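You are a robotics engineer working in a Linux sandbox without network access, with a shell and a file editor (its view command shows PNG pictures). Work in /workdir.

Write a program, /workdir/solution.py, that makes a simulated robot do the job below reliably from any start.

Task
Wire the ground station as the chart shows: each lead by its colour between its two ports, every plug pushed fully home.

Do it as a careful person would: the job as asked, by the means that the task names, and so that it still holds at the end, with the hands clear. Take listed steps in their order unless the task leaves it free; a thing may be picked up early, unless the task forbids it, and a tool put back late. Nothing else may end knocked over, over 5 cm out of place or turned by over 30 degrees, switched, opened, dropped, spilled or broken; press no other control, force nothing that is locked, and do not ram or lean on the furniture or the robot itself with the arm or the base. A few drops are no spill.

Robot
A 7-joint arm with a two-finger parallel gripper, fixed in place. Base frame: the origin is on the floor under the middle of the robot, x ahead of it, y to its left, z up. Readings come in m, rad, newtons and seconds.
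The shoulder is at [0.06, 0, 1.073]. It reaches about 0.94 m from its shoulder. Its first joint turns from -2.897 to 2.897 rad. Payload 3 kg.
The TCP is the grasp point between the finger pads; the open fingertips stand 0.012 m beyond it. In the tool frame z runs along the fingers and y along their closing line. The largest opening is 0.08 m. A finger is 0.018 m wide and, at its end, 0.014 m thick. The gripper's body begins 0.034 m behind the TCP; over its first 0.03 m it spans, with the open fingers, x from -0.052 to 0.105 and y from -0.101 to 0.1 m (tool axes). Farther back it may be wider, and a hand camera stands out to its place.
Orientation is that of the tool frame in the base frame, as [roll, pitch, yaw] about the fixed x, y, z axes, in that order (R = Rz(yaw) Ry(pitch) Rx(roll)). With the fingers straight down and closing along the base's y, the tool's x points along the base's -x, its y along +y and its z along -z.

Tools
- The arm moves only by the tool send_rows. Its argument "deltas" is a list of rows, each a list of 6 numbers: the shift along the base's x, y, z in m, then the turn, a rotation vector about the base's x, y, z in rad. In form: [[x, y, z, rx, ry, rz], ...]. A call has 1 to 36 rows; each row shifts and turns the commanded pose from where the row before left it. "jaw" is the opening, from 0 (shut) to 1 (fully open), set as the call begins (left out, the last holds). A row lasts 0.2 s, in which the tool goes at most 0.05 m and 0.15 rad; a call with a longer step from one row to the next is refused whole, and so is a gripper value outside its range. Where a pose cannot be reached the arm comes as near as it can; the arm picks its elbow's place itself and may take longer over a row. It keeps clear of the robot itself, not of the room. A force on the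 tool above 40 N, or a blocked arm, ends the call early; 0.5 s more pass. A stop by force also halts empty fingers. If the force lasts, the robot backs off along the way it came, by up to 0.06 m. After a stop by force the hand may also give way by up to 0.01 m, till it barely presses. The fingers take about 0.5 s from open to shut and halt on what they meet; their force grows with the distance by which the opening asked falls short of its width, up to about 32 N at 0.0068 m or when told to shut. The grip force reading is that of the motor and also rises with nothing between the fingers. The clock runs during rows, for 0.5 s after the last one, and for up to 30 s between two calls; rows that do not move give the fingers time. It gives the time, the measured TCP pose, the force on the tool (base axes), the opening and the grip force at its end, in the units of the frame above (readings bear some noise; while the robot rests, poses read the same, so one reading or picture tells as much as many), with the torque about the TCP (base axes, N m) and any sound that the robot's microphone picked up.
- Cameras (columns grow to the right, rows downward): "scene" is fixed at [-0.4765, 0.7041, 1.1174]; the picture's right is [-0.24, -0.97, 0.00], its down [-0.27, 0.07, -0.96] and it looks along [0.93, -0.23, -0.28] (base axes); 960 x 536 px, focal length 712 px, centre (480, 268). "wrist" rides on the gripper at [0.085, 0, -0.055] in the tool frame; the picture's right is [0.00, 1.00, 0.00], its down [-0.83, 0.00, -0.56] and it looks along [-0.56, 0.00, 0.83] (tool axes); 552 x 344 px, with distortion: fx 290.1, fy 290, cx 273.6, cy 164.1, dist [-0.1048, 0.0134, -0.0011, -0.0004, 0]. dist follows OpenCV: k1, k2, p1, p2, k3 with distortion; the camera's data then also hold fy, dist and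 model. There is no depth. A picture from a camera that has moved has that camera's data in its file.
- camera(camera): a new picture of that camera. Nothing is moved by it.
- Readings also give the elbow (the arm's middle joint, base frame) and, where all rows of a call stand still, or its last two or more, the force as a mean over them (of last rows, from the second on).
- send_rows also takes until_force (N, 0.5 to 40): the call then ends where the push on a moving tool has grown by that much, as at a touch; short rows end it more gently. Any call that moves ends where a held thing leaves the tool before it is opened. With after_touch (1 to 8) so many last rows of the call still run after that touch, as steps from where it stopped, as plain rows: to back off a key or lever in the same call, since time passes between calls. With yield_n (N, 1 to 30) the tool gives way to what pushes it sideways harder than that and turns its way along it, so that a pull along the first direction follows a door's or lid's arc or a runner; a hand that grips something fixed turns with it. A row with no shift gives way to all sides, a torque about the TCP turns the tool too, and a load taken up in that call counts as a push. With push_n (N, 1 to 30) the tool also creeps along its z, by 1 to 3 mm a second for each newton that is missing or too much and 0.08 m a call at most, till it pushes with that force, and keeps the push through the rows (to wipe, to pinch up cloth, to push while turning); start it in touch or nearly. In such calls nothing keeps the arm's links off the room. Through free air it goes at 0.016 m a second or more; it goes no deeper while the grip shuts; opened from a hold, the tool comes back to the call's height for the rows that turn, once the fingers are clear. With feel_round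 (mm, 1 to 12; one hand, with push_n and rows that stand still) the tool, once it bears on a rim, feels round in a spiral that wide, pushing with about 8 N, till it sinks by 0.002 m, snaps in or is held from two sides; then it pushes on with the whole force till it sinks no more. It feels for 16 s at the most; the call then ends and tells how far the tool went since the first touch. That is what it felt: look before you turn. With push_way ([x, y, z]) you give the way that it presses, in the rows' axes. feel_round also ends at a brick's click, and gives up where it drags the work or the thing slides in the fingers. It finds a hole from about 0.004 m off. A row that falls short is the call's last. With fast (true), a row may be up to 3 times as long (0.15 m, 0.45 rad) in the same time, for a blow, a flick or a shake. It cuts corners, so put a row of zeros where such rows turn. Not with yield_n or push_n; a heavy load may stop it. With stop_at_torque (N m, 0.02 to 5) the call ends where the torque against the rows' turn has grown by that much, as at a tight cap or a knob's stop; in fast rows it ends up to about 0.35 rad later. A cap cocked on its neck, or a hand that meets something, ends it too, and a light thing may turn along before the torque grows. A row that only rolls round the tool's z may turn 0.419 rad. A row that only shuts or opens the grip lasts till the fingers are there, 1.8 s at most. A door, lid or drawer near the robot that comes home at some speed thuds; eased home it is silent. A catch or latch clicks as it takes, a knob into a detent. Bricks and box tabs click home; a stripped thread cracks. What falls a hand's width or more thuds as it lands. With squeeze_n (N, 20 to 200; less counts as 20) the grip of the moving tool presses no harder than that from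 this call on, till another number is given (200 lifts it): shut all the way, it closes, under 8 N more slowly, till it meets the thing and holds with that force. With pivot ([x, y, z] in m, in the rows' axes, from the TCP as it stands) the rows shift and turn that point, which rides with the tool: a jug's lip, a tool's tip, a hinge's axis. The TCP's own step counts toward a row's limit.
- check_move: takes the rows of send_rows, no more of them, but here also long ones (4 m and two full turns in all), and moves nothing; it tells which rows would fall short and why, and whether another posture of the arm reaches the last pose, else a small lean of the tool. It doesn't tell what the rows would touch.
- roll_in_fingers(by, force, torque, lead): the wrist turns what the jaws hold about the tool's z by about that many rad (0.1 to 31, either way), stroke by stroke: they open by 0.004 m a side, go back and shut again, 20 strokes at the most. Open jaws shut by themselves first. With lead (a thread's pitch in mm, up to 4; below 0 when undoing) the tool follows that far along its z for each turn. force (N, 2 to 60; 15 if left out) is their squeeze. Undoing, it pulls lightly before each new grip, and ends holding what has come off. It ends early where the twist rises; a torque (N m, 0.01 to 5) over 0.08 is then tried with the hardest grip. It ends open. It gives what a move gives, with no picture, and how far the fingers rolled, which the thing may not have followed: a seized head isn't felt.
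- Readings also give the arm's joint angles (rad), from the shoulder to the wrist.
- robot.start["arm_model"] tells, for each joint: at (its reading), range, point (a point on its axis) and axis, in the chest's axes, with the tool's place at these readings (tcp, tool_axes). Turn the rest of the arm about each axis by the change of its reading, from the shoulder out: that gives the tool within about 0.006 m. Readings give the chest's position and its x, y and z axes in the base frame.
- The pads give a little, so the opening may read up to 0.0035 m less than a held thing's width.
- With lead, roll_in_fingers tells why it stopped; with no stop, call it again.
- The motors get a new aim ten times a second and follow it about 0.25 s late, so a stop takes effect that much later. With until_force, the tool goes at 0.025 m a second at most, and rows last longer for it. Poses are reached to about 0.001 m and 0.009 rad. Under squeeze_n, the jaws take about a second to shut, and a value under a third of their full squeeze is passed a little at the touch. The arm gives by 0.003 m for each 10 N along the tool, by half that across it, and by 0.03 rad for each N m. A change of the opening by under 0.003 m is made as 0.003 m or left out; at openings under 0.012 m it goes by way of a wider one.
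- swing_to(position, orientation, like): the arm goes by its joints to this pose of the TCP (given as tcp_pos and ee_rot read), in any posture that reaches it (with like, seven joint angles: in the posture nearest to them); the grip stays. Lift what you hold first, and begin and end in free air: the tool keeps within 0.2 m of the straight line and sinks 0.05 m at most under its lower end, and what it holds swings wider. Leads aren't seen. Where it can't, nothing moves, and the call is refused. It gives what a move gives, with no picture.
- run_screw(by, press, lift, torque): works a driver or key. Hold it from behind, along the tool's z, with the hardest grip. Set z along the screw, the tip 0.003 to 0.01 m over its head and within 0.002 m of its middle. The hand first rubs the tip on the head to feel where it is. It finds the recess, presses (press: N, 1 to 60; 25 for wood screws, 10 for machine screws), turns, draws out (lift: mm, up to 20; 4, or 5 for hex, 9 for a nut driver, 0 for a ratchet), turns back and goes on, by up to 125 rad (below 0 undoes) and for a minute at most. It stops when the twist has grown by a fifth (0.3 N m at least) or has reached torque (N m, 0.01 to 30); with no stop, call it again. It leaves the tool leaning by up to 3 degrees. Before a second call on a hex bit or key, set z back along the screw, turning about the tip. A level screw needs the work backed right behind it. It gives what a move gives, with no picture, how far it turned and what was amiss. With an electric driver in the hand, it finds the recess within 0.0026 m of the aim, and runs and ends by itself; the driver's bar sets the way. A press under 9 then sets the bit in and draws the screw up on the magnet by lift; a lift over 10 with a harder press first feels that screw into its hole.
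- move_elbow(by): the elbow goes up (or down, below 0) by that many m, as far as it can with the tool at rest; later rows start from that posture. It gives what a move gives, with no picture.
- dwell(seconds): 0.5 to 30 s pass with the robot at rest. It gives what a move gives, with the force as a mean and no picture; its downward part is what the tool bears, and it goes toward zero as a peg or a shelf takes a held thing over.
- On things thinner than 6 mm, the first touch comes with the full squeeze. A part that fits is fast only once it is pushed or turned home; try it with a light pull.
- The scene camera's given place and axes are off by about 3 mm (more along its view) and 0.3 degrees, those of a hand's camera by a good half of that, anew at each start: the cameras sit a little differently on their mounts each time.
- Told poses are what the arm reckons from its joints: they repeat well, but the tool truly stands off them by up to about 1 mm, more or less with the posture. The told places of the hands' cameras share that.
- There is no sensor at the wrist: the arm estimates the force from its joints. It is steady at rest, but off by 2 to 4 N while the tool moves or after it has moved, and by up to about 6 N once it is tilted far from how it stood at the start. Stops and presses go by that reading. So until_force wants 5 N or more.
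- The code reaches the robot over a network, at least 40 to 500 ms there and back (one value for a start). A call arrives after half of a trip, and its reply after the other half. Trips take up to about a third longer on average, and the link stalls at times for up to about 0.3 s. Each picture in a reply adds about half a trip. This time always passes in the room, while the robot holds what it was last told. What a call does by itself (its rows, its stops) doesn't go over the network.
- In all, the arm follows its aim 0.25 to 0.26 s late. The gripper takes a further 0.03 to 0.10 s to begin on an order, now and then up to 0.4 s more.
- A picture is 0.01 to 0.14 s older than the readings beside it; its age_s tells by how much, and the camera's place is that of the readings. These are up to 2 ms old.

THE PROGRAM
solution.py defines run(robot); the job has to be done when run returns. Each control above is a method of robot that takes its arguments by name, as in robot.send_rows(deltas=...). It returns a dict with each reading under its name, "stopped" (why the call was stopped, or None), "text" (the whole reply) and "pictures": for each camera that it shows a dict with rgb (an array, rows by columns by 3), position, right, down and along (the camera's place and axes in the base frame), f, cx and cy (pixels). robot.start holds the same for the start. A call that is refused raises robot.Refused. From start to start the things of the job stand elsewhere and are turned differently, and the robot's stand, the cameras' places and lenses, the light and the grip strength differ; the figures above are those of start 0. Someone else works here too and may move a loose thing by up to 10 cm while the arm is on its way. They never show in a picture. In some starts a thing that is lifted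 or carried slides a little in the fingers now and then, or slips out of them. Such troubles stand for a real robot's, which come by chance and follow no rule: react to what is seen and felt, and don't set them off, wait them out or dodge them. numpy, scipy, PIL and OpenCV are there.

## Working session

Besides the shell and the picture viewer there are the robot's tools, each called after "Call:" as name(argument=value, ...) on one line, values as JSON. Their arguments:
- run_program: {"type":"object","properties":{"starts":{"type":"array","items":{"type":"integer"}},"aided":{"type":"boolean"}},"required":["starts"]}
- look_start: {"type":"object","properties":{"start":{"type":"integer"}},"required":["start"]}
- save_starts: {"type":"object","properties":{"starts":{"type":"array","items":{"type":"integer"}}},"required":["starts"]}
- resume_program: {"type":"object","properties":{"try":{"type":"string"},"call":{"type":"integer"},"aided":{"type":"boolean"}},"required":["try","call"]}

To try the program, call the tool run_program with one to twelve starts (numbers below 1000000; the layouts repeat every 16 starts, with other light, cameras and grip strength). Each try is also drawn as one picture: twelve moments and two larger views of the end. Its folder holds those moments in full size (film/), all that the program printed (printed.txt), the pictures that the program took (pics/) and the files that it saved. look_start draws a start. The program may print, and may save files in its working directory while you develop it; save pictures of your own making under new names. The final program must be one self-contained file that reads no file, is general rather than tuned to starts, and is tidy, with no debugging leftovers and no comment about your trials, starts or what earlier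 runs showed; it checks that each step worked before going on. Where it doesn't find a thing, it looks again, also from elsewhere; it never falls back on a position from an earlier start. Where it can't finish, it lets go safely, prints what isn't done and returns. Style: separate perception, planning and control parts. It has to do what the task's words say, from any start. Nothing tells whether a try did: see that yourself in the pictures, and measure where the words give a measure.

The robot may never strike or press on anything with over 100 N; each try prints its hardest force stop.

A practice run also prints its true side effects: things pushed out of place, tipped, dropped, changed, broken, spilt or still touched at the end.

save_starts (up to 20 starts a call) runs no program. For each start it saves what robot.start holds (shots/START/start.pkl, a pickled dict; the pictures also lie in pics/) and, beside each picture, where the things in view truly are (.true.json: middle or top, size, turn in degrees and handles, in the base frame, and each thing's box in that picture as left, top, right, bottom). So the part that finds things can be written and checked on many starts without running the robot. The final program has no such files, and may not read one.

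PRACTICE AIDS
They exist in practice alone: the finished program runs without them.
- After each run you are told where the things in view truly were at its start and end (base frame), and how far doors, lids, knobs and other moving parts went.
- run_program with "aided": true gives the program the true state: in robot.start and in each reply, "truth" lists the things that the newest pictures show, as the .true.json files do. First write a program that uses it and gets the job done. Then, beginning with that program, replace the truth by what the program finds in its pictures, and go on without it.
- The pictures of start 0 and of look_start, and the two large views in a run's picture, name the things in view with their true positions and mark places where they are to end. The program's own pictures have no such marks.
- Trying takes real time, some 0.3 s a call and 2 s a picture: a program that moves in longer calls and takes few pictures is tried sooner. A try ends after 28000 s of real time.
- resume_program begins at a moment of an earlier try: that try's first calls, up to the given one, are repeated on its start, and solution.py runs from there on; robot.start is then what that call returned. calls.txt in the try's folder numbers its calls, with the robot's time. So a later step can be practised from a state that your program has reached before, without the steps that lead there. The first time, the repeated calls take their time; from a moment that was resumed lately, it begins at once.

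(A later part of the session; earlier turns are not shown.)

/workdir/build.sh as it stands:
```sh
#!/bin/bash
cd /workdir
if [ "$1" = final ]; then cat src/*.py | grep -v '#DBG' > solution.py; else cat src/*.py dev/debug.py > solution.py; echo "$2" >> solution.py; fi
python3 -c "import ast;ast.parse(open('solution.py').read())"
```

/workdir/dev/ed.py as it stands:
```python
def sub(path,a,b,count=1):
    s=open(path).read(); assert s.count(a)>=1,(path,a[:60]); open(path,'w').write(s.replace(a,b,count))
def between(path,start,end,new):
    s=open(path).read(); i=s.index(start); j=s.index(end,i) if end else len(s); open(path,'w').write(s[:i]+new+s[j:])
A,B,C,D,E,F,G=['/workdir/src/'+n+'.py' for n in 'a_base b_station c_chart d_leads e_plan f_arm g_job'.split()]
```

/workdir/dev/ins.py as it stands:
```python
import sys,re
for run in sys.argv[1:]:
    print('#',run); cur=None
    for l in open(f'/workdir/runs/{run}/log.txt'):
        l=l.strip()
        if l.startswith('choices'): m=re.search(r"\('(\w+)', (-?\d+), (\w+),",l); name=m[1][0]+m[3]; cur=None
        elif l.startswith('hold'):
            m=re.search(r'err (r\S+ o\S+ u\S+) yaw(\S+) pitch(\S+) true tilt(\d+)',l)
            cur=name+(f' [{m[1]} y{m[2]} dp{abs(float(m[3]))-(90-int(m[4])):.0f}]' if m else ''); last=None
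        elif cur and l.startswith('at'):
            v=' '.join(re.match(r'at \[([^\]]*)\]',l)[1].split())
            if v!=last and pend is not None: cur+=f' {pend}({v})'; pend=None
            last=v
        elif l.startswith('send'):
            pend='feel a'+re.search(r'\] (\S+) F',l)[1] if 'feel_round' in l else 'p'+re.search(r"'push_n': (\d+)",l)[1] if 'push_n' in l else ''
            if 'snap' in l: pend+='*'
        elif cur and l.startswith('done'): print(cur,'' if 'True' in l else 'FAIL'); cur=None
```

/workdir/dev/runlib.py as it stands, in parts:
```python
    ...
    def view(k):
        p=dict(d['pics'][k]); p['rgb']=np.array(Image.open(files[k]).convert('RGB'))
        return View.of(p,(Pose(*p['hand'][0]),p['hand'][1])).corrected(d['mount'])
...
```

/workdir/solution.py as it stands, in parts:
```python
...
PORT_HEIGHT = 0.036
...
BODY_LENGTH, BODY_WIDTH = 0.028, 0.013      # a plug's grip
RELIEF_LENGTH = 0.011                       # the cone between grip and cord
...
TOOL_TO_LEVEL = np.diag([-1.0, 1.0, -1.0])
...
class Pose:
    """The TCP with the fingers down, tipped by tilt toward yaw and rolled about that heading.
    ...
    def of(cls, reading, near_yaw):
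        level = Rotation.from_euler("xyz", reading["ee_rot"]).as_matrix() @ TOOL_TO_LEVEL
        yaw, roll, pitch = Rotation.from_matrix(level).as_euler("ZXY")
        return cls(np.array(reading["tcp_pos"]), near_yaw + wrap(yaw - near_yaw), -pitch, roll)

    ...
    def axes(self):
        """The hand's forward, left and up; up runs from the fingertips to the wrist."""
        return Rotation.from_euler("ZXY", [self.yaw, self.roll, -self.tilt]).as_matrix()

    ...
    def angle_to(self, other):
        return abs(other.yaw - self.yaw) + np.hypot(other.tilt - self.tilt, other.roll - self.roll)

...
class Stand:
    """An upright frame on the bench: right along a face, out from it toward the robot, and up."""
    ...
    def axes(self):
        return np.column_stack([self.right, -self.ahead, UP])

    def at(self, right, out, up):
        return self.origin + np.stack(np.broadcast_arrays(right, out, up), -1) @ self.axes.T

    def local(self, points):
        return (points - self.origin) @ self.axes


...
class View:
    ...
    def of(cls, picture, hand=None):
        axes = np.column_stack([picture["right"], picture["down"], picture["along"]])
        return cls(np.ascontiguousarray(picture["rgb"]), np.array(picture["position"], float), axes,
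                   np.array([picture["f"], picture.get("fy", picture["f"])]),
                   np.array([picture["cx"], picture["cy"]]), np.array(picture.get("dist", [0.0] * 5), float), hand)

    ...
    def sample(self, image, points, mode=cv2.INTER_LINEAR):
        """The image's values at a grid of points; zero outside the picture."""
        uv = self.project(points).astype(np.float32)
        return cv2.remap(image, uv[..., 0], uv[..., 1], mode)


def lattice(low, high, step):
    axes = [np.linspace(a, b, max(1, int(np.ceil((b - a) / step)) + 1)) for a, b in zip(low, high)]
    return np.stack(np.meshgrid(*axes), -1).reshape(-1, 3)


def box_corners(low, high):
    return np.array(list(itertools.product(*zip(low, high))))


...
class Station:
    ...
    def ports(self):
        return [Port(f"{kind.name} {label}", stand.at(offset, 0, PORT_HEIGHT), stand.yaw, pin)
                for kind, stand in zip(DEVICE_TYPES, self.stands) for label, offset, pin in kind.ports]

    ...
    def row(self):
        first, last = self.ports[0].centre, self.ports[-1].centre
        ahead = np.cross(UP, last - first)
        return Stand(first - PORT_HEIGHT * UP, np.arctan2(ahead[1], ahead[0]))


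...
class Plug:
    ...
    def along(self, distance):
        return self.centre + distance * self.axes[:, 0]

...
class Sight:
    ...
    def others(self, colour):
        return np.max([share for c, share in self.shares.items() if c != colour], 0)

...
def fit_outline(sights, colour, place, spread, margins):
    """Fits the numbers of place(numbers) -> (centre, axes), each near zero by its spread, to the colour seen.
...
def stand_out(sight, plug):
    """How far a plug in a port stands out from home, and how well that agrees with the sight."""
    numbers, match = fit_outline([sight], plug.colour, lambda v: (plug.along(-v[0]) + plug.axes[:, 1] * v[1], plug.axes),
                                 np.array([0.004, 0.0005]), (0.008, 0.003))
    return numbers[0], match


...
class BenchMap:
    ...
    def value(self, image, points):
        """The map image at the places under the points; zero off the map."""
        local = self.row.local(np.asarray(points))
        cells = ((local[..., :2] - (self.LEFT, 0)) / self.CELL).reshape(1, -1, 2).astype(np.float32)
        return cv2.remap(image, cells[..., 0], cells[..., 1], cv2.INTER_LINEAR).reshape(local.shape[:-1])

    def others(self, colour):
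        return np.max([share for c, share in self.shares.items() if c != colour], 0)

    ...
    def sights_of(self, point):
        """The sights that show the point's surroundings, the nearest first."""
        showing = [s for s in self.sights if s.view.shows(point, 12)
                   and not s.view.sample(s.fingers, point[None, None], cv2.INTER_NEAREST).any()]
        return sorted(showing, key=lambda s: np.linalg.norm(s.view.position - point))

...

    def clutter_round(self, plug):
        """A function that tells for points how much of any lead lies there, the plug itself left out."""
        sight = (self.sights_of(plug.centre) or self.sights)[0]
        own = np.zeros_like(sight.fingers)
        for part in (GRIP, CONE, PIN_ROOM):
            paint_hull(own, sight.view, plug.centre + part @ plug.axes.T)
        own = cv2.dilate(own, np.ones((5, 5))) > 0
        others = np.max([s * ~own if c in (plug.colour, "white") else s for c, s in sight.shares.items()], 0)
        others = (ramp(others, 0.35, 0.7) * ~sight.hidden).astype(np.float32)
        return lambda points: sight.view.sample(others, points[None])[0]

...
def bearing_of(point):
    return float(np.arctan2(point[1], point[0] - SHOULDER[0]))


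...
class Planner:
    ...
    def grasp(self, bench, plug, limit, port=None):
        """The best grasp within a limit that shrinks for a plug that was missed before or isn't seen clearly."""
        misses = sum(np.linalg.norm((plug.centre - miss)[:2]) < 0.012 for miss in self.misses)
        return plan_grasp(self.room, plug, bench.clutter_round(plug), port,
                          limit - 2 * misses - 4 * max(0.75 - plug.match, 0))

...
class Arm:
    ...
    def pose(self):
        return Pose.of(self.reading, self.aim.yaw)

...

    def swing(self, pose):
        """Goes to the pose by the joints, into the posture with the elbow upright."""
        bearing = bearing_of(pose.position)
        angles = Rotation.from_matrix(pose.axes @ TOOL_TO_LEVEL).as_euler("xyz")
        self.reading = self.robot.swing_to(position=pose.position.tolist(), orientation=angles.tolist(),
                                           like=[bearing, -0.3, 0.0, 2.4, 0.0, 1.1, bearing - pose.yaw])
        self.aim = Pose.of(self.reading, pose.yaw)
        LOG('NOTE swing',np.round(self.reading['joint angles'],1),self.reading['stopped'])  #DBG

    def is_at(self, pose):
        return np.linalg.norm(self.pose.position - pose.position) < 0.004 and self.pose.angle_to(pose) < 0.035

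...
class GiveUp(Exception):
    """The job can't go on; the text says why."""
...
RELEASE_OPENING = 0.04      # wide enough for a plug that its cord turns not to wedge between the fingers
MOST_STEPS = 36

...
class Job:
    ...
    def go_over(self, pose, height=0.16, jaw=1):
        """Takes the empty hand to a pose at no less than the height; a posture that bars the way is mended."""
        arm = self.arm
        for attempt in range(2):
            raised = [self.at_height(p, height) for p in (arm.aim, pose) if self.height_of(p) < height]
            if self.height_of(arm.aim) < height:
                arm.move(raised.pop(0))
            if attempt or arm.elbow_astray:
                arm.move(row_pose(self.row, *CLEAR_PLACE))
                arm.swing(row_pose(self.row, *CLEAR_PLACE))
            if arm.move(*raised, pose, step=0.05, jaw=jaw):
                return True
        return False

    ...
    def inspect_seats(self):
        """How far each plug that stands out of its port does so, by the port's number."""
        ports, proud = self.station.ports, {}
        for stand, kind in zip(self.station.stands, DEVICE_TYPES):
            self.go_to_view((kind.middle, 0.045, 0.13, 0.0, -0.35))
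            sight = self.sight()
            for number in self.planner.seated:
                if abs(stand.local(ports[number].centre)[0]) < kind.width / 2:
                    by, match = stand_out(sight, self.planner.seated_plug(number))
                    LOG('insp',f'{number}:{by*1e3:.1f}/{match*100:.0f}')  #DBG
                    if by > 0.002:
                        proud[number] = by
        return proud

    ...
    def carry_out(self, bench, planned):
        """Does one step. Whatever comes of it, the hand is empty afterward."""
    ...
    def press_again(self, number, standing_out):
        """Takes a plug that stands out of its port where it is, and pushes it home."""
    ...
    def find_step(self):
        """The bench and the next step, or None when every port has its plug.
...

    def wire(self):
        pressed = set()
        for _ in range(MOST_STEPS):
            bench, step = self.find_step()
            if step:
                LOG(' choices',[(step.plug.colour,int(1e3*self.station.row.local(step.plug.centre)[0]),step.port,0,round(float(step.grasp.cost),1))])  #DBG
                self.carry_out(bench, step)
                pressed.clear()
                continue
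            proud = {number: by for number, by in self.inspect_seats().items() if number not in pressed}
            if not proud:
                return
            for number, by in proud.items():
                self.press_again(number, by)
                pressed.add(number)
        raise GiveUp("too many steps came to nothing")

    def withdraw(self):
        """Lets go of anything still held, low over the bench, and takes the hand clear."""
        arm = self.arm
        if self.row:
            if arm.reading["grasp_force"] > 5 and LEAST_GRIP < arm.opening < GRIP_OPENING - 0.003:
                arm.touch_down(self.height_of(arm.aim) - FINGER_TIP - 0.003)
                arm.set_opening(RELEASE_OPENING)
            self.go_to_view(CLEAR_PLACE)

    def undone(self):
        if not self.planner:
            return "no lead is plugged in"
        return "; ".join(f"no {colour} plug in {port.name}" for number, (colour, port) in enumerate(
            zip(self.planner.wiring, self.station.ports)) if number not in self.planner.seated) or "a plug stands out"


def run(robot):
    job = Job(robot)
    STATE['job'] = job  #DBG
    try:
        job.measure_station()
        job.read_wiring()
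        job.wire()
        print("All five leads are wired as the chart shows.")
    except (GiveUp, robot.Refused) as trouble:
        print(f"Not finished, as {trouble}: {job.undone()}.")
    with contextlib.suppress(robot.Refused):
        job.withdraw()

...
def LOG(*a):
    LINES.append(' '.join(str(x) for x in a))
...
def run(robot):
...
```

Call:
run_program(starts=[144,146,148,149])

```text
start 144: the program ran to its end; ended at 1110 s after 576 calls; force stops 0; side effects: none; picture: runs/016_start144/film.png
truly, at the start (base frame, m): red lead middle [0.127, 0.741, 0.743]; red plug middle [0.238, 0.794, 0.746], turned -78.0 degrees; red plug middle [0.25, 0.736, 0.746], turned -78.0 degrees; white lead middle [0.247, 0.607, 0.743]; white plug middle [0.339, 0.693, 0.746], turned -61.0 degrees; white plug middle [0.368, 0.64, 0.746], turned -61.0 degrees; green lead middle [0.322, 0.484, 0.743]; green plug middle [0.412, 0.568, 0.746], turned -61.0 degrees; green plug middle [0.441, 0.516, 0.746], turned -61.0 degrees; yellow lead middle [0.313, 0.341, 0.741]; yellow plug middle [0.37, 0.452, 0.746], turned -41.0 degrees; yellow plug middle [0.415, 0.413, 0.746], turned -41.0 degrees; blue lead middle [0.53, 0.271, 0.743]; blue plug middle [0.614, 0.362, 0.746], turned -57.0 degrees; blue plug middle [0.646, 0.311, 0.746], turned -57.0 degrees
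truly, at the end (base frame, m): red lead middle [0.496, 0.467, 0.767]; red plug middle [0.658, 0.432, 0.776], turned -46.0 degrees; red plug middle [0.463, 0.627, 0.776], turned -27.0 degrees; white lead middle [0.557, 0.371, 0.76]; white plug middle [0.694, 0.399, 0.776], turned 135.0 degrees; white plug middle [0.589, 0.504, 0.776], turned 135.0 degrees; green lead middle [0.268, 0.66, 0.756]; green plug middle [0.302, 0.788, 0.776], turned -45.0 degrees; green plug middle [0.398, 0.692, 0.776], turned -45.0 degrees; yellow lead middle [0.385, 0.587, 0.759]; yellow plug middle [0.337, 0.756, 0.776], turned -45.0 degrees; yellow plug middle [0.556, 0.537, 0.776], turned -45.0 degrees; blue lead middle [0.397, 0.53, 0.756]; blue plug middle [0.43, 0.659, 0.776], turned -45.0 degrees; blue plug middle [0.522, 0.568, 0.776], turned -45.0 degrees
All five leads are wired as the chart shows.
seated 10 t 1110.0 surveys 21

start 146: the program ran to its end; ended at 1099 s after 519 calls; force stops 0; side effects: none; picture: runs/016_start146/film.png
truly, at the start (base frame, m): red lead middle [0.0, 0.548, 0.744]; red plug middle [0.085, 0.64, 0.746], turned -56.0 degrees; red plug middle [0.115, 0.587, 0.747], turned -56.0 degrees; white lead middle [0.107, 0.541, 0.743]; white plug middle [0.213, 0.608, 0.746], turned -72.0 degrees; white plug middle [0.233, 0.551, 0.746], turned -72.0 degrees; green lead middle [0.226, 0.358, 0.743]; green plug middle [0.249, 0.479, 0.746], turned -25.0 degrees; green plug middle [0.303, 0.454, 0.746], turned -25.0 degrees; yellow lead middle [0.301, 0.316, 0.743]; yellow plug middle [0.347, 0.433, 0.746], turned -35.0 degrees; yellow plug middle [0.396, 0.398, 0.746], turned -35.0 degrees; blue lead middle [0.405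, 0.199, 0.743]; blue plug middle [0.495, 0.284, 0.746], turned -61.0 degrees; blue plug middle [0.524, 0.231, 0.746], turned -61.0 degrees
truly, at the end (base frame, m): red lead middle [0.358, 0.388, 0.758]; red plug middle [0.322, 0.556, 0.776], turned -45.0 degrees; red plug middle [0.517, 0.361, 0.776], turned -45.0 degrees; white lead middle [0.421, 0.323, 0.76]; white plug middle [0.552, 0.329, 0.776], turned -67.0 degrees; white plug middle [0.448, 0.433, 0.776], turned -45.0 degrees; green lead middle [0.126, 0.589, 0.756]; green plug middle [0.16, 0.717, 0.776], turned -45.0 degrees; green plug middle [0.256, 0.621, 0.776], turned -45.0 degrees; yellow lead middle [0.244, 0.516, 0.759]; yellow plug middle [0.196, 0.685, 0.776], turned -45.0 degrees; yellow plug middle [0.415, 0.466, 0.776], turned -45.0 degrees; blue lead middle [0.254, 0.462, 0.756]; blue plug middle [0.289, 0.589, 0.776], turned -45.0 degrees; blue plug middle [0.381, 0.497, 0.776], turned -45.0 degrees
All five leads are wired as the chart shows.
seated 10 t 1099.3 surveys 19

start 148: the program ran to its end; ended at 1143 s after 525 calls; force stops 0; side effects: none; picture: runs/016_start148/film.png
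truly, at the start (base frame, m): red lead middle [0.033, 0.517, 0.743]; red plug middle [0.063, 0.636, 0.746], turned -29.0 degrees; red plug middle [0.116, 0.607, 0.746], turned -29.0 degrees; white lead middle [0.137, 0.433, 0.744]; white plug middle [0.165, 0.555, 0.746], turned -24.0 degrees; white plug middle [0.219, 0.529, 0.746], turned -30.0 degrees; green lead middle [0.182, 0.392, 0.743]; green plug middle [0.245, 0.497, 0.746], turned -41.0 degrees; green plug middle [0.287, 0.456, 0.746], turned -45.0 degrees; yellow lead middle [0.309, 0.31, 0.743]; yellow plug middle [0.356, 0.427, 0.746], turned -36.0 degrees; yellow plug middle [0.404, 0.392, 0.746], turned -36.0 degrees; blue lead middle [0.345, 0.173, 0.743]; blue plug middle [0.389, 0.287, 0.746], turned -35.0 degrees; blue plug middle [0.438, 0.253, 0.746], turned -35.0 degrees; wiring chart middle [0.507, 0.734, 0.963], turned -48.0 degrees
truly, at the end (base frame, m): red lead middle [0.358, 0.388, 0.758]; red plug middle [0.322, 0.556, 0.776], turned -45.0 degrees; red plug middle [0.517, 0.361, 0.776], turned -45.0 degrees; white lead middle [0.418, 0.324, 0.763]; white plug middle [0.448, 0.433, 0.776], turned 135.0 degrees; white plug middle [0.552, 0.329, 0.776], turned 42.0 degrees; green lead middle [0.126, 0.59, 0.756]; green plug middle [0.16, 0.718, 0.776], turned -45.0 degrees; green plug middle [0.256, 0.621, 0.776], turned -45.0 degrees; yellow lead middle [0.244, 0.516, 0.759]; yellow plug middle [0.196, 0.685, 0.776], turned -45.0 degrees; yellow plug middle [0.415, 0.466, 0.776], turned -45.0 degrees; blue lead middle [0.253, 0.463, 0.756]; blue plug middle [0.289, 0.589, 0.776], turned -45.0 degrees; blue plug middle [0.381, 0.497, 0.776], turned -45.0 degrees
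All five leads are wired as the chart shows.
seated 10 t 1142.6 surveys 20

start 149: the program ran to its end; ended at 1346 s after 682 calls; force stops 0; side effects: none; picture: runs/016_start149/film.png
truly, at the start (base frame, m): red lead middle [0.211, 0.582, 0.743]; red plug middle [0.279, 0.686, 0.746], turned -47.0 degrees; red plug middle [0.319, 0.641, 0.746], turned -47.0 degrees; white lead middle [0.222, 0.477, 0.743]; white plug middle [0.336, 0.531, 0.746], turned -79.0 degrees; white plug middle [0.348, 0.472, 0.746], turned -79.0 degrees; green lead middle [0.366, 0.386, 0.744]; green plug middle [0.406, 0.506, 0.746], turned -31.0 degrees; green plug middle [0.457, 0.466, 0.747], turned -37.0 degrees; yellow lead middle [0.407, 0.371, 0.743]; yellow plug middle [0.505, 0.45, 0.746], turned -65.0 degrees; yellow plug middle [0.528, 0.395, 0.746], turned -60.0 degrees; blue lead middle [0.554, 0.143, 0.743]; blue plug middle [0.559, 0.266, 0.746], turned -16.0 degrees; blue plug middle [0.617, 0.249, 0.746], turned -16.0 degrees
truly, at the end (base frame, m): red lead middle [0.494, 0.395, 0.764]; red plug middle [0.658, 0.361, 0.775], turned -45.0 degrees; red plug middle [0.463, 0.556, 0.775], turned 132.0 degrees; white lead middle [0.557, 0.301, 0.756]; white plug middle [0.589, 0.433, 0.776], turned -45.0 degrees; white plug middle [0.694, 0.329, 0.776], turned -45.0 degrees; green lead middle [0.267, 0.59, 0.755]; green plug middle [0.302, 0.717, 0.775], turned -45.0 degrees; green plug middle [0.398, 0.621, 0.776], turned -45.0 degrees; yellow lead middle [0.385, 0.517, 0.759]; yellow plug middle [0.337, 0.685, 0.776], turned -44.0 degrees; yellow plug middle [0.556, 0.466, 0.776], turned -45.0 degrees; blue lead middle [0.395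, 0.462, 0.756]; blue plug middle [0.43, 0.589, 0.776], turned -45.0 degrees; blue plug middle [0.522, 0.497, 0.776], turned -45.0 degrees
All five leads are wired as the chart shows.
seated 10 t 1346.1 surveys 25
```

```bash
cd /workdir; dev/brief.sh 016_start144 016_start146 016_start148 016_start149 | cut -c1-220
```

```text
# 016_start144

m0 10/10 red@-48>None c0.6 NOTE rest [-229.  232.]
m1 10/10 red@-9>None c0.0 NOTE rest [-171.  172.]
m2 10/10 white@94>None c0.0 NOTE rest [-121.  162.]
m3 10/10 white@151>None c0.2 NOTE rest [-62. 142.]
m4 10/10 green@234>0 c0.0 p20* OK g1.5
m5 9/9 green@289>2 c0.1 NOTE forced drop REFUSED 0.0
m6 9/9 green@147>2 c0.0 p20* OK g-0.2
m7 8/8 yellow@287>1 c0.5 p20* OK g1.3
m8 7/7 NOTE forced none
m9 7/7 NOTE forced none NOTE way round yellow@48>1 c0.0 NOTE HOIST [319. 108.] POP p20* OK g-0.1
m10 7/7 yellow@289>6 c0.5 p20* OK g-0.4
m11 6/6 blue@522>3 c0.0 p20* OK g-0.5
m12 5/5 blue@490>5 c0.2 p20* OK g-1.4
m13 4/4 white@-123>7 c0.1 NOTE HOIST [566. 108.] NOTE forced drop THUD REFUSED 0.0
m14 4/4 white@-87>7 c1.1 NOTE HOIST [566. 108.] p20* OK g-0.4
m15 3/3 white@550>9 c0.2 p20* OK g-0.9
m16 2/2 red@-237>8 c0.0 NOTE HOIST [320. 108.] p20* OK g-0.9
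m17 1/1 red@326>4 c0.3 NOTE forced proud
m18 1/1 NOTE emptied {4} red@240>4 c2.0 p20 p30 p30 FAIL g1.7 REFUSED 0.0119 NOTE rest [382. 131.]
m19 1/1 red@368>4 c0.1 p20* OK g-1.1
m20 0/0 0:0.2/91 1:-0.3/91 2:-0.3/90 3:-0.3/92 4:-1.9/94 5:-1.0/94 6:-1.2/90 7:-1.4/94 8:-1.2/92 9:-1.5/94
# 016_start146

m0 10/10 red@1>None c0.0 NOTE rest [-230.  162.] HOIST
m1 10/10 white@114>None c0.4 NOTE rest [-111.  162.]
m2 10/10 white@166>None c0.0 NOTE rest [-62. 142.]
m3 10/10 green@231>0 c0.0 p20* OK g-0.1
m4 9/9 green@283>2 c0.0 NOTE forced drop REFUSED 0.0
m5 9/9 green@145>2 c0.0 p20* OK g-1.7
m6 8/8 yellow@333>1 c0.0 p20* OK g-0.5
m7 7/7 NOTE forced none
m8 7/7 NOTE forced none NOTE way round yellow@47>1 c0.0 NOTE HOIST [348. 109.] POP p20* OK g0.1
m9 7/7 yellow@321>6 c0.3 p20* OK g-0.6
m10 6/6 blue@544>3 c0.0 p20* OK g-0.8
m11 5/5 blue@489>5 c0.2 p20* OK g-2.7
m12 4/4 white@-114>7 c0.0 NOTE HOIST [566. 108.] NOTE forced drop THUD REFUSED 0.0
m13 4/4 white@-67>7 c0.7 NOTE HOIST [566. 108.] p20 feel p30* OK g-3.0 NOTE swing [ 1.2 -0.4 -0.   2.4  0.   1.2  0.4] None
m14 3/3 white@539>9 c0.5 p20* OK g-2.1
m15 2/2 red@-214>4 c0.1 NOTE HOIST [447. 108.] NOTE forced proud
m16 2/2 NOTE emptied {4} red@425>8 c0.1 NOTE HOIST [320. 108.] p20* OK g-1.5
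m17 1/1 red@329>4 c0.2 p20* OK g0.4
m18 0/0 NOTE swing [ 1.2 -0.4 -0.   2.4  0.   1.2  0.4] None 0:0.0/93 1:-0.4/92 2:-0.1/92 3:0.2/94 4:-1.7/94 5:-0.9/94 6:-0.9/89 7:-1.1/94 8:-0.6/92 9:-1.3/93
# 016_start148

m0 10/10 red@-10>None c0.2 NOTE rest [-230.  162.]
m1 10/10 red@43>None c0.1 NOTE rest [-171.  162.]
m2 10/10 white@118>None c0.0 NOTE rest [-121.  162.] HOIST
m3 10/10 green@215>0 c0.0 p20* OK g-0.1
m4 9/9 green@271>2 c0.0 NOTE forced drop REFUSED 0.0
m5 9/9 green@147>2 c0.0 p20* OK g-0.9
m6 8/8 yellow@344>1 c0.0 p20* OK g0.5
m7 7/7 NOTE forced none
m8 7/7 NOTE forced none NOTE way round yellow@47>1 c0.0 NOTE HOIST [348. 108.] POP p20* OK g0.1
m9 7/7 yellow@319>6 c0.5 p20* OK g-1.0
m10 6/6 blue@466>3 c0.1 p20* OK g-0.7
m11 5/5 blue@509>5 c0.4 p20* OK g-2.7
m12 4/4 white@-124>7 c0.0 NOTE HOIST [566. 108.] NOTE forced drop THUD REFUSED 0.0
m13 4/4 white@-47>None c3.0 NOTE rest [-121.  151.]
m14 4/4 white@-105>7 c0.2 NOTE HOIST [566. 108.] p20* OK g-0.9 NOTE swing [ 1.2 -0.4 -0.   2.4  0.   1.2  0.4] None
m15 3/3 white@539>9 c0.2 p20* OK g-1.7
m16 2/2 red@-225>4 c0.0 NOTE HOIST [437. 108.] NOTE forced proud
m17 2/2 NOTE emptied {4} red@413>8 c0.0 NOTE HOIST [320. 108.] p20* OK g-1.2
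m18 1/1 red@326>4 c0.3 p20* OK g-0.7 NOTE swing [ 1.2 -0.4 -0.   2.4  0.   1.2  0.4] None
m19 0/0 0:-0.0/93 1:-0.2/91 2:-0.5/91 3:-0.3/94 4:-2.0/94 5:-1.1/94 6:-0.9/90 7:-0.7/93 8:-0.9/93 9:-1.2/92
# 016_start149

m0 10/10 red@6>None c0.0 NOTE rest [-230.  162.]
m1 10/10 red@64>None c1.1 NOTE rest [-171.  142.]
m2 10/10 white@154>None c0.0 NOTE rest [-121.  132.]
m3 10/10 white@202>None c0.0 NOTE rest [-62. 122.]
m4 10/10 green@223>0 c0.0 NOTE HOIST [150. 108.] p20* OK g-0.0
m5 9/9 green@153>2 c0.2 NOTE forced drop REFUSED 0.0
m6 9/9 green@145>2 c0.0 p20* OK g-0.6
m7 8/8 yellow@332>1 c0.0 p20* OK g0.0
m8 7/7 NOTE forced none
m9 7/7 NOTE forced none NOTE way round yellow@47>1 c0.0 NOTE HOIST [348. 108.] POP p20 p30* OK g0.1
m10 7/7 yellow@321>6 c0.3 p20 p30 p30 FAIL g5.0 REFUSED 0.012 NOTE rest [364. 132.]
m11 7/7 yellow@363>6 c0.0 p20* OK g-1.3
m12 6/6 blue@501>3 c0.0 p20* OK g-1.3
m13 5/5 blue@489>5 c0.2 p20* OK g-2.3
m14 4/4 white@-61>7 c0.0 NOTE HOIST [566. 108.] NOTE forced drop THUD REFUSED 0.0
m15 4/4 white@-123>7 c1.8 MISS
m16 4/4 white@-112>None c2.5 MISS
m17 4/4 white@-123>None c1.5 NOTE rest [-62. 106.]
m18 4/4 white@-109>7 c0.0 NOTE HOIST [566. 108.] p20 p30 p30 FAIL g4.8 REFUSED 0.012 NOTE rest [404. 162.]
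m19 4/4 white@403>7 c0.1 p20* OK g-0.2
m20 3/3 white@548>9 c0.1 p20* OK g-1.5
m21 2/2 red@-226>8 c0.0 NOTE HOIST [320. 108.] p20* OK g0.4
m22 1/1 red@331>4 c0.3 NOTE forced proud NOTE swing [ 0.9 -0.2  0.   2.2  0.   1.2  0.1] None
m23 0/0 0:0.1/93 1:-0.3/91 2:-0.4/91 3:-0.0/94 4:4.9/91 5:-1.2/94 6:-1.3/90 7:-1.3/94 8:-0.4/92 9:-1.5/94 p20 p30* OK g-1.3
m24 0/0 0:-0.3/93 1:-0.7/92 2:-0.4/91 3:-0.1/93 4:-0.9/93 5:-1.2/94 6:-1.3/90 7:-1.3/94 8:-0.2/93 9:-1.3/94
```

View /workdir/runs/016_start149/film.png

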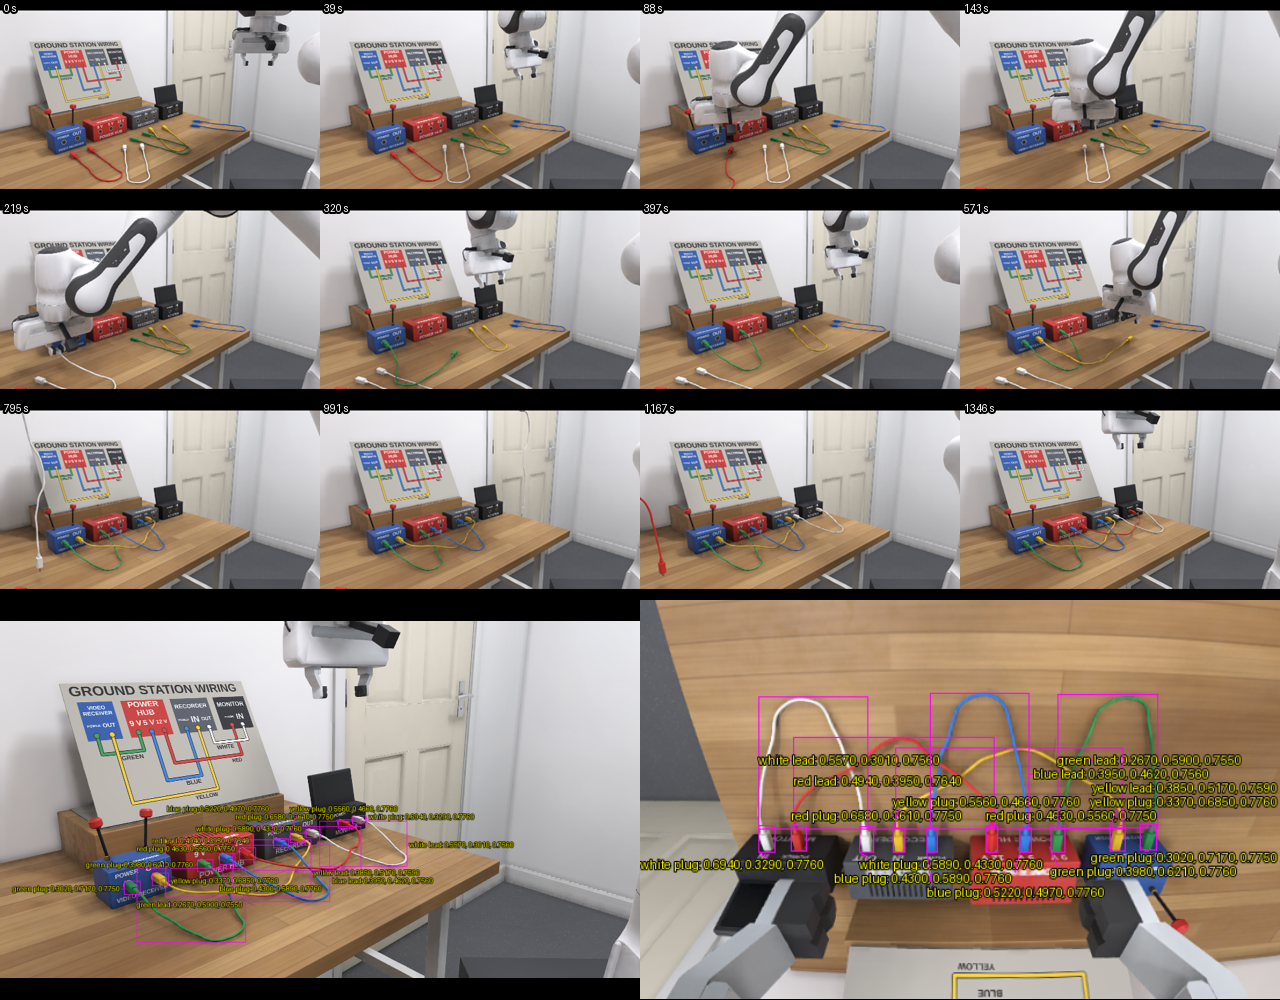

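```bash
cd /workdir; python3 dev/ins.py 016_start149 016_start144 | cut -c1-260 | grep -v "p20\*"; grep -n "hold\|grasp\|closer" runs/016_start149/log.txt | sed -n 20,60p | cut -c1-170
```

```text
# 016_start149
y1 (-0.2 17. -0.1) (-0.1 6.1 -1.4) p20(-0.4 4.3 -0.9) (-0.2 4.4 -1.) p30*(-0.3 0.1 -0.5) (-0.1 0.1 -0.5) 
y6 (1.1 18.2 -0.4) (-0.5 7.4 -1.8) p20(-0.2 5.6 -1.6) p30(-0.4 5. -1.5) (-0.4 5. -1.6) p30(-0.3 4.9 -1.6) (-0.4 5. -1.7) FAIL
w7 (0.1 18.4 0.1) (-0.1 6.7 -1.6) p20(-0.1 6.2 -1.4) (-0.2 6.3 -1.5) p30(-0.4 5. -1.3) (-0.4 5.1 -1.5) p30(-0.3 4.7 -1.3) (-0.4 4.8 -1.3) FAIL
r4 (-0.2 5.3 -0.2) (-0.4 5.2 -0.3) p20(-0.4 2.8 -0.5) (-0.4 2.9 -0.6) p30*(-0.1 -1.4 -0.5) (-0.1 -1.3 -0.5) 
# 016_start144
r4 (-0.3 16.2 0.3) (-0.2 7.5 1.) p20(-0.2 4.3 1.) (-0.2 4.3 0.9) p30(-0.4 2.4 0.5) (-0.4 2.6 0.3) p30(-0.4 1.7 0.3) (-0.3 1.7 0.3) FAIL
276: hold [ 0.3  0.  -8.7] -12
330: grasp 0.0 [-0.   0.2  0. ] 0.0438
336: hold [ 0.1  0.  -7.4] -12
383: closer (322,175 y-76 m94) [ 0.5 -0.3 -0.1] 
384: grasp 0.45 [-1.32  0.2   0.  ] 0.015
388: hold [ 0.   0.  -8.3] -11
439: closer (364,126 y-51 m94) [ 0.8  0.2 -0.2] 
440: grasp 0.01 [-0.89  0.2   0.  ] 0.015
445: hold [ 0.5 -0.  -9.1] -12
478: closer (501,150 y28 m95) [ 0.1  0.9 -0.1] 
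479: grasp 0.0 [0.5 0.2 0. ] 0.015
483: hold [ 0.7 -0.  -9.3] -11
520: closer (490,133 y-76 m95) [ 0.9 -0.4 -0.1] 
521: grasp 0.1 [-1.32  0.2   0.  ] 0.015
526: hold [ 0.5  0.  -9.2] -12
563: closer (-61,121 y17 m94) [-0.2 -0.3  0.1] 
564: grasp 0.02 [0.3 0.2 0. ] 0.015
570: hold [ 0.6 -0.  -8.3] -12
593: closer (-123,161 y94 m93) [ 0.1 -1.2  0.5] 
594: grasp 1.96 [1.63 0.28 0.  ] 0.019
613: closer (-111,138 y58 m93) [ 0.2 -0.9  0.2] 
614: grasp 2.76 [1.   0.32 0.  ] 0.0192
634: closer (-122,161 y93 m95) [ 0.3 -1.   0.3] 
635: grasp 1.86 [1.92 0.32 0.  ] 0.0157
663: closer (-109,137 y52 m94) [ 0.  -0.8  0.1] 
664: grasp 0.01 [0.91 0.2  0.  ] 0.015
669: hold [ 0.8 -0.  -8.4] -11
726: closer (403,159 y-4 m93) [-0.9 -0.4 -0.1] 
727: grasp 0.13 [-0.08  0.2   0.  ] 0.015
731: hold [ 0.2  0.  -7.7] -11
768: closer (548,177 y-49 m94) [-0.5  0.7  0. ] 
769: grasp 0.25 [-0.85  0.2   0.  ] 0.015
775: hold [ 0.5  0.  -8.6] -12
812: closer (-226,160 y36 m95) [ 0.1 -0.5 -0.1] 
813: grasp 0.0 [0.63 0.2  0.  ] 0.015
818: hold [ 1.2 -0.  -8.2] -12
864: closer (331,184 y67 m84) [-0.3  0.4  0.3] 
865: grasp 0.25 [1.17 0.2  0.  ] 0.015
870: hold [ 0.4 -0.  -8.3] -11
920: grasp 0.0 [0.  0.2 0. ] 0.0438
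```

```bash
cd /workdir/dev; python3 - <<'E'
from ed import *
between(F,"    def swing(self, pose):","    def is_at(",'''    def swing(self, pose):
        """Goes to the pose by the joints, into the posture with the elbow upright; stays put if there is no way."""
        bearing = bearing_of(pose.position)
        angles = Rotation.from_matrix(pose.axes @ TOOL_TO_LEVEL).as_euler("xyz")
        with contextlib.suppress(self.robot.Refused):
            self.reading = self.robot.swing_to(position=pose.position.tolist(), orientation=angles.tolist(),
                                               like=[bearing, -0.3, 0.0, 2.4, 0.0, 1.1, bearing - pose.yaw])
            self.aim = Pose.of(self.reading, pose.yaw)
        LOG('NOTE swing',np.round(self.reading['joint angles'],1),self.reading['stopped'])  #DBG

''')
sub(G,"step=0.05, jaw=jaw","step=0.049, jaw=jaw")
E
cd ..; ./build.sh final; awk 'length>120{print FILENAME":"FNR": "length": "$0}' solution.py; grep -n "LOG\|STATE\|MAPS\|TRUTH\|PICS\|DBG\|truth" solution.py; python3 -m pyflakes solution.py 2>&1 | head; python3 - <<'E'
import ast,re,collections
s=open('/workdir/solution.py').read(); t=ast.parse(s)
names=set()
for n in ast.walk(t):
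    if isinstance(n,(ast.FunctionDef,ast.ClassDef)): names.add(n.name)
    if isinstance(n,ast.Name) and isinstance(n.ctx,ast.Store): names.add(n.id)
    if isinstance(n,ast.Attribute) and isinstance(n.ctx,ast.Store): names.add(n.attr)
    if isinstance(n,ast.arg): names.add(n.arg)
    if isinstance(n,ast.alias): names.add((n.asname or n.name).split('.')[0])
c=collections.Counter(re.findall(r'\w+',s))
print([n for n in names if c[n]<2])
for f in ast.walk(t):
    if isinstance(f,ast.FunctionDef):
        st={n.id for n in ast.walk(f) if isinstance(n,ast.Name) and isinstance(n.ctx,ast.Store)}|{a.arg for a in f.args.args}
        ld={n.id for n in ast.walk(f) if isinstance(n,ast.Name) and isinstance(n.ctx,ast.Load)}
        u=st-ld-{'_','self'}
        if u: print(f.name,u)
E
wc -l solution.py
```

```text
solution.py:328: 126:         corners = face.at(np.array([-0.008, 0.008, 0.008, -0.008]), 0, PORT_HEIGHT + np.array([-0.008, -0.008, 0.008, 0.008]))
solution.py:627: 121:     numbers, match = fit_outline([sight], plug.colour, lambda v: (plug.along(-v[0]) + plug.axes[:, 1] * v[1], plug.axes),
solution.py:705: 122:         disc = Stand(port.centre, port.yaw).at(*np.moveaxis(lattice((-0.004, 0, -0.004), (0.004, 0, 0.004), 0.001), 1, 0))
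solution.py:707: 122:         return any(s.view.sample(np.maximum(s.shares[colour], s.others(colour)), disc[None]).mean() < 0.5 for s in sights)
solution.py:748: 121:         return plug.match + 0.2 * self.value(evidence, plug.along(-BODY_LENGTH / 2 - RELIEF_LENGTH) - rays).mean(0).max()
solution.py:1242: 122:             count = int(np.ceil(max(np.linalg.norm(pose.position - last.position) / step, last.angle_to(pose) / 0.14, 1)))
python3.13: No module named pyflakes
[]
inspect_seats {'match'}
1641 solution.py
```

```bash
cd /workdir/dev; python3 - <<'E'
from ed import *
sub(B,'''        corners = face.at(np.array([-0.008, 0.008, 0.008, -0.008]), 0, PORT_HEIGHT + np.array([-0.008, -0.008, 0.008, 0.008]))
''','''        corners = face.at(*box_corners((-0.008, 0, PORT_HEIGHT - 0.008), (0.008, 0, PORT_HEIGHT + 0.008)).T)
''')
between(D,"    numbers, match = fit_outline([sight], plug.colour, lambda v: (plug.along(-v[0])","    return numbers[0], match",'''    def drawn_out(v):
        return plug.along(-v[0]) + plug.axes[:, 1] * v[1], plug.axes

    numbers, match = fit_outline([sight], plug.colour, drawn_out, np.array([0.004, 0.0005]), (0.008, 0.003))
''')
between(D,"        disc = Stand(port.centre, port.yaw)","    def clutter_round",'''        mouth = Stand(port.centre, port.yaw).at(*lattice((-0.004, 0, -0.004), (0.004, 0, 0.004), 0.001).T)
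        return any(s.view.sample(np.maximum(s.shares[colour], s.others(colour)), mouth[None]).mean() < 0.5
                   for s in self.sights_of(port.centre)[:1])

''')
sub(D,'''        return plug.match + 0.2 * self.value(evidence, plug.along(-BODY_LENGTH / 2 - RELIEF_LENGTH) - rays).mean(0).max()
''','''        tail = plug.along(-BODY_LENGTH / 2 - RELIEF_LENGTH)
        return plug.match + 0.2 * self.value(evidence, tail - rays).mean(0).max()
''')
sub(F,'''            count = int(np.ceil(max(np.linalg.norm(pose.position - last.position) / step, last.angle_to(pose) / 0.14, 1)))
''','''            distance = np.linalg.norm(pose.position - last.position)
            count = int(np.ceil(max(distance / step, last.angle_to(pose) / 0.14, 1)))
''')
sub(G,'''        """How far each plug that stands out of its port does so, by the port's number."""''','''        """The plugs that aren't seen to be home, as how far each stands out by its port's number."""''')
sub(G,'''                    if by > 0.002:
                        proud[number] = by
''','''                    if by > 0.002 or match < 0.4:
                        proud[number] = np.clip(by, 0, ports[number].pin)
''')
between(G,"    def wire(self):","    def withdraw(self):",'''    def wire(self):
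        presses = Counter()
        for _ in range(MOST_STEPS):
            bench, step = self.find_step()
            if step:
                LOG(' choices',[(step.plug.colour,int(1e3*self.station.row.local(step.plug.centre)[0]),step.port,0,round(float(step.grasp.cost),1))])  #DBG
                self.carry_out(bench, step)
                continue
            proud = self.inspect_seats()
            if not proud:
                return
            if all(presses[number] >= 2 for number in proud):
                raise GiveUp("pressing again did not help at " + ", ".join(self.station.ports[n].name for n in proud))
            presses.update(list(proud))
            for number, by in proud.items():
                self.press_again(number, by)
        raise GiveUp("too many steps came to nothing")

''')
between(G,"    def undone(self):","def run(robot):",'''    def undone(self):
        if not self.planner:
            return "no lead is plugged in"
        missing = [f"no {self.planner.wiring[number]} plug in {port.name}"
                   for number, port in enumerate(self.station.ports) if number not in self.planner.seated]
        return "; ".join(missing) or "not every plug is seen to be fully home"


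''')
sub(G,"MOST_STEPS = 36","MOST_STEPS = 45")
E
cd ..; ./build.sh final; awk 'length>120{print FILENAME":"FNR": "length": "$0}' solution.py; grep -h "^insp" runs/01[3-6]*/log.txt | sed 's/.*\///' | sort -n | head -5 | xargs; ./build.sh dev ""; python3 -c "import solution"
```

```text
73 74 79 79 87
```

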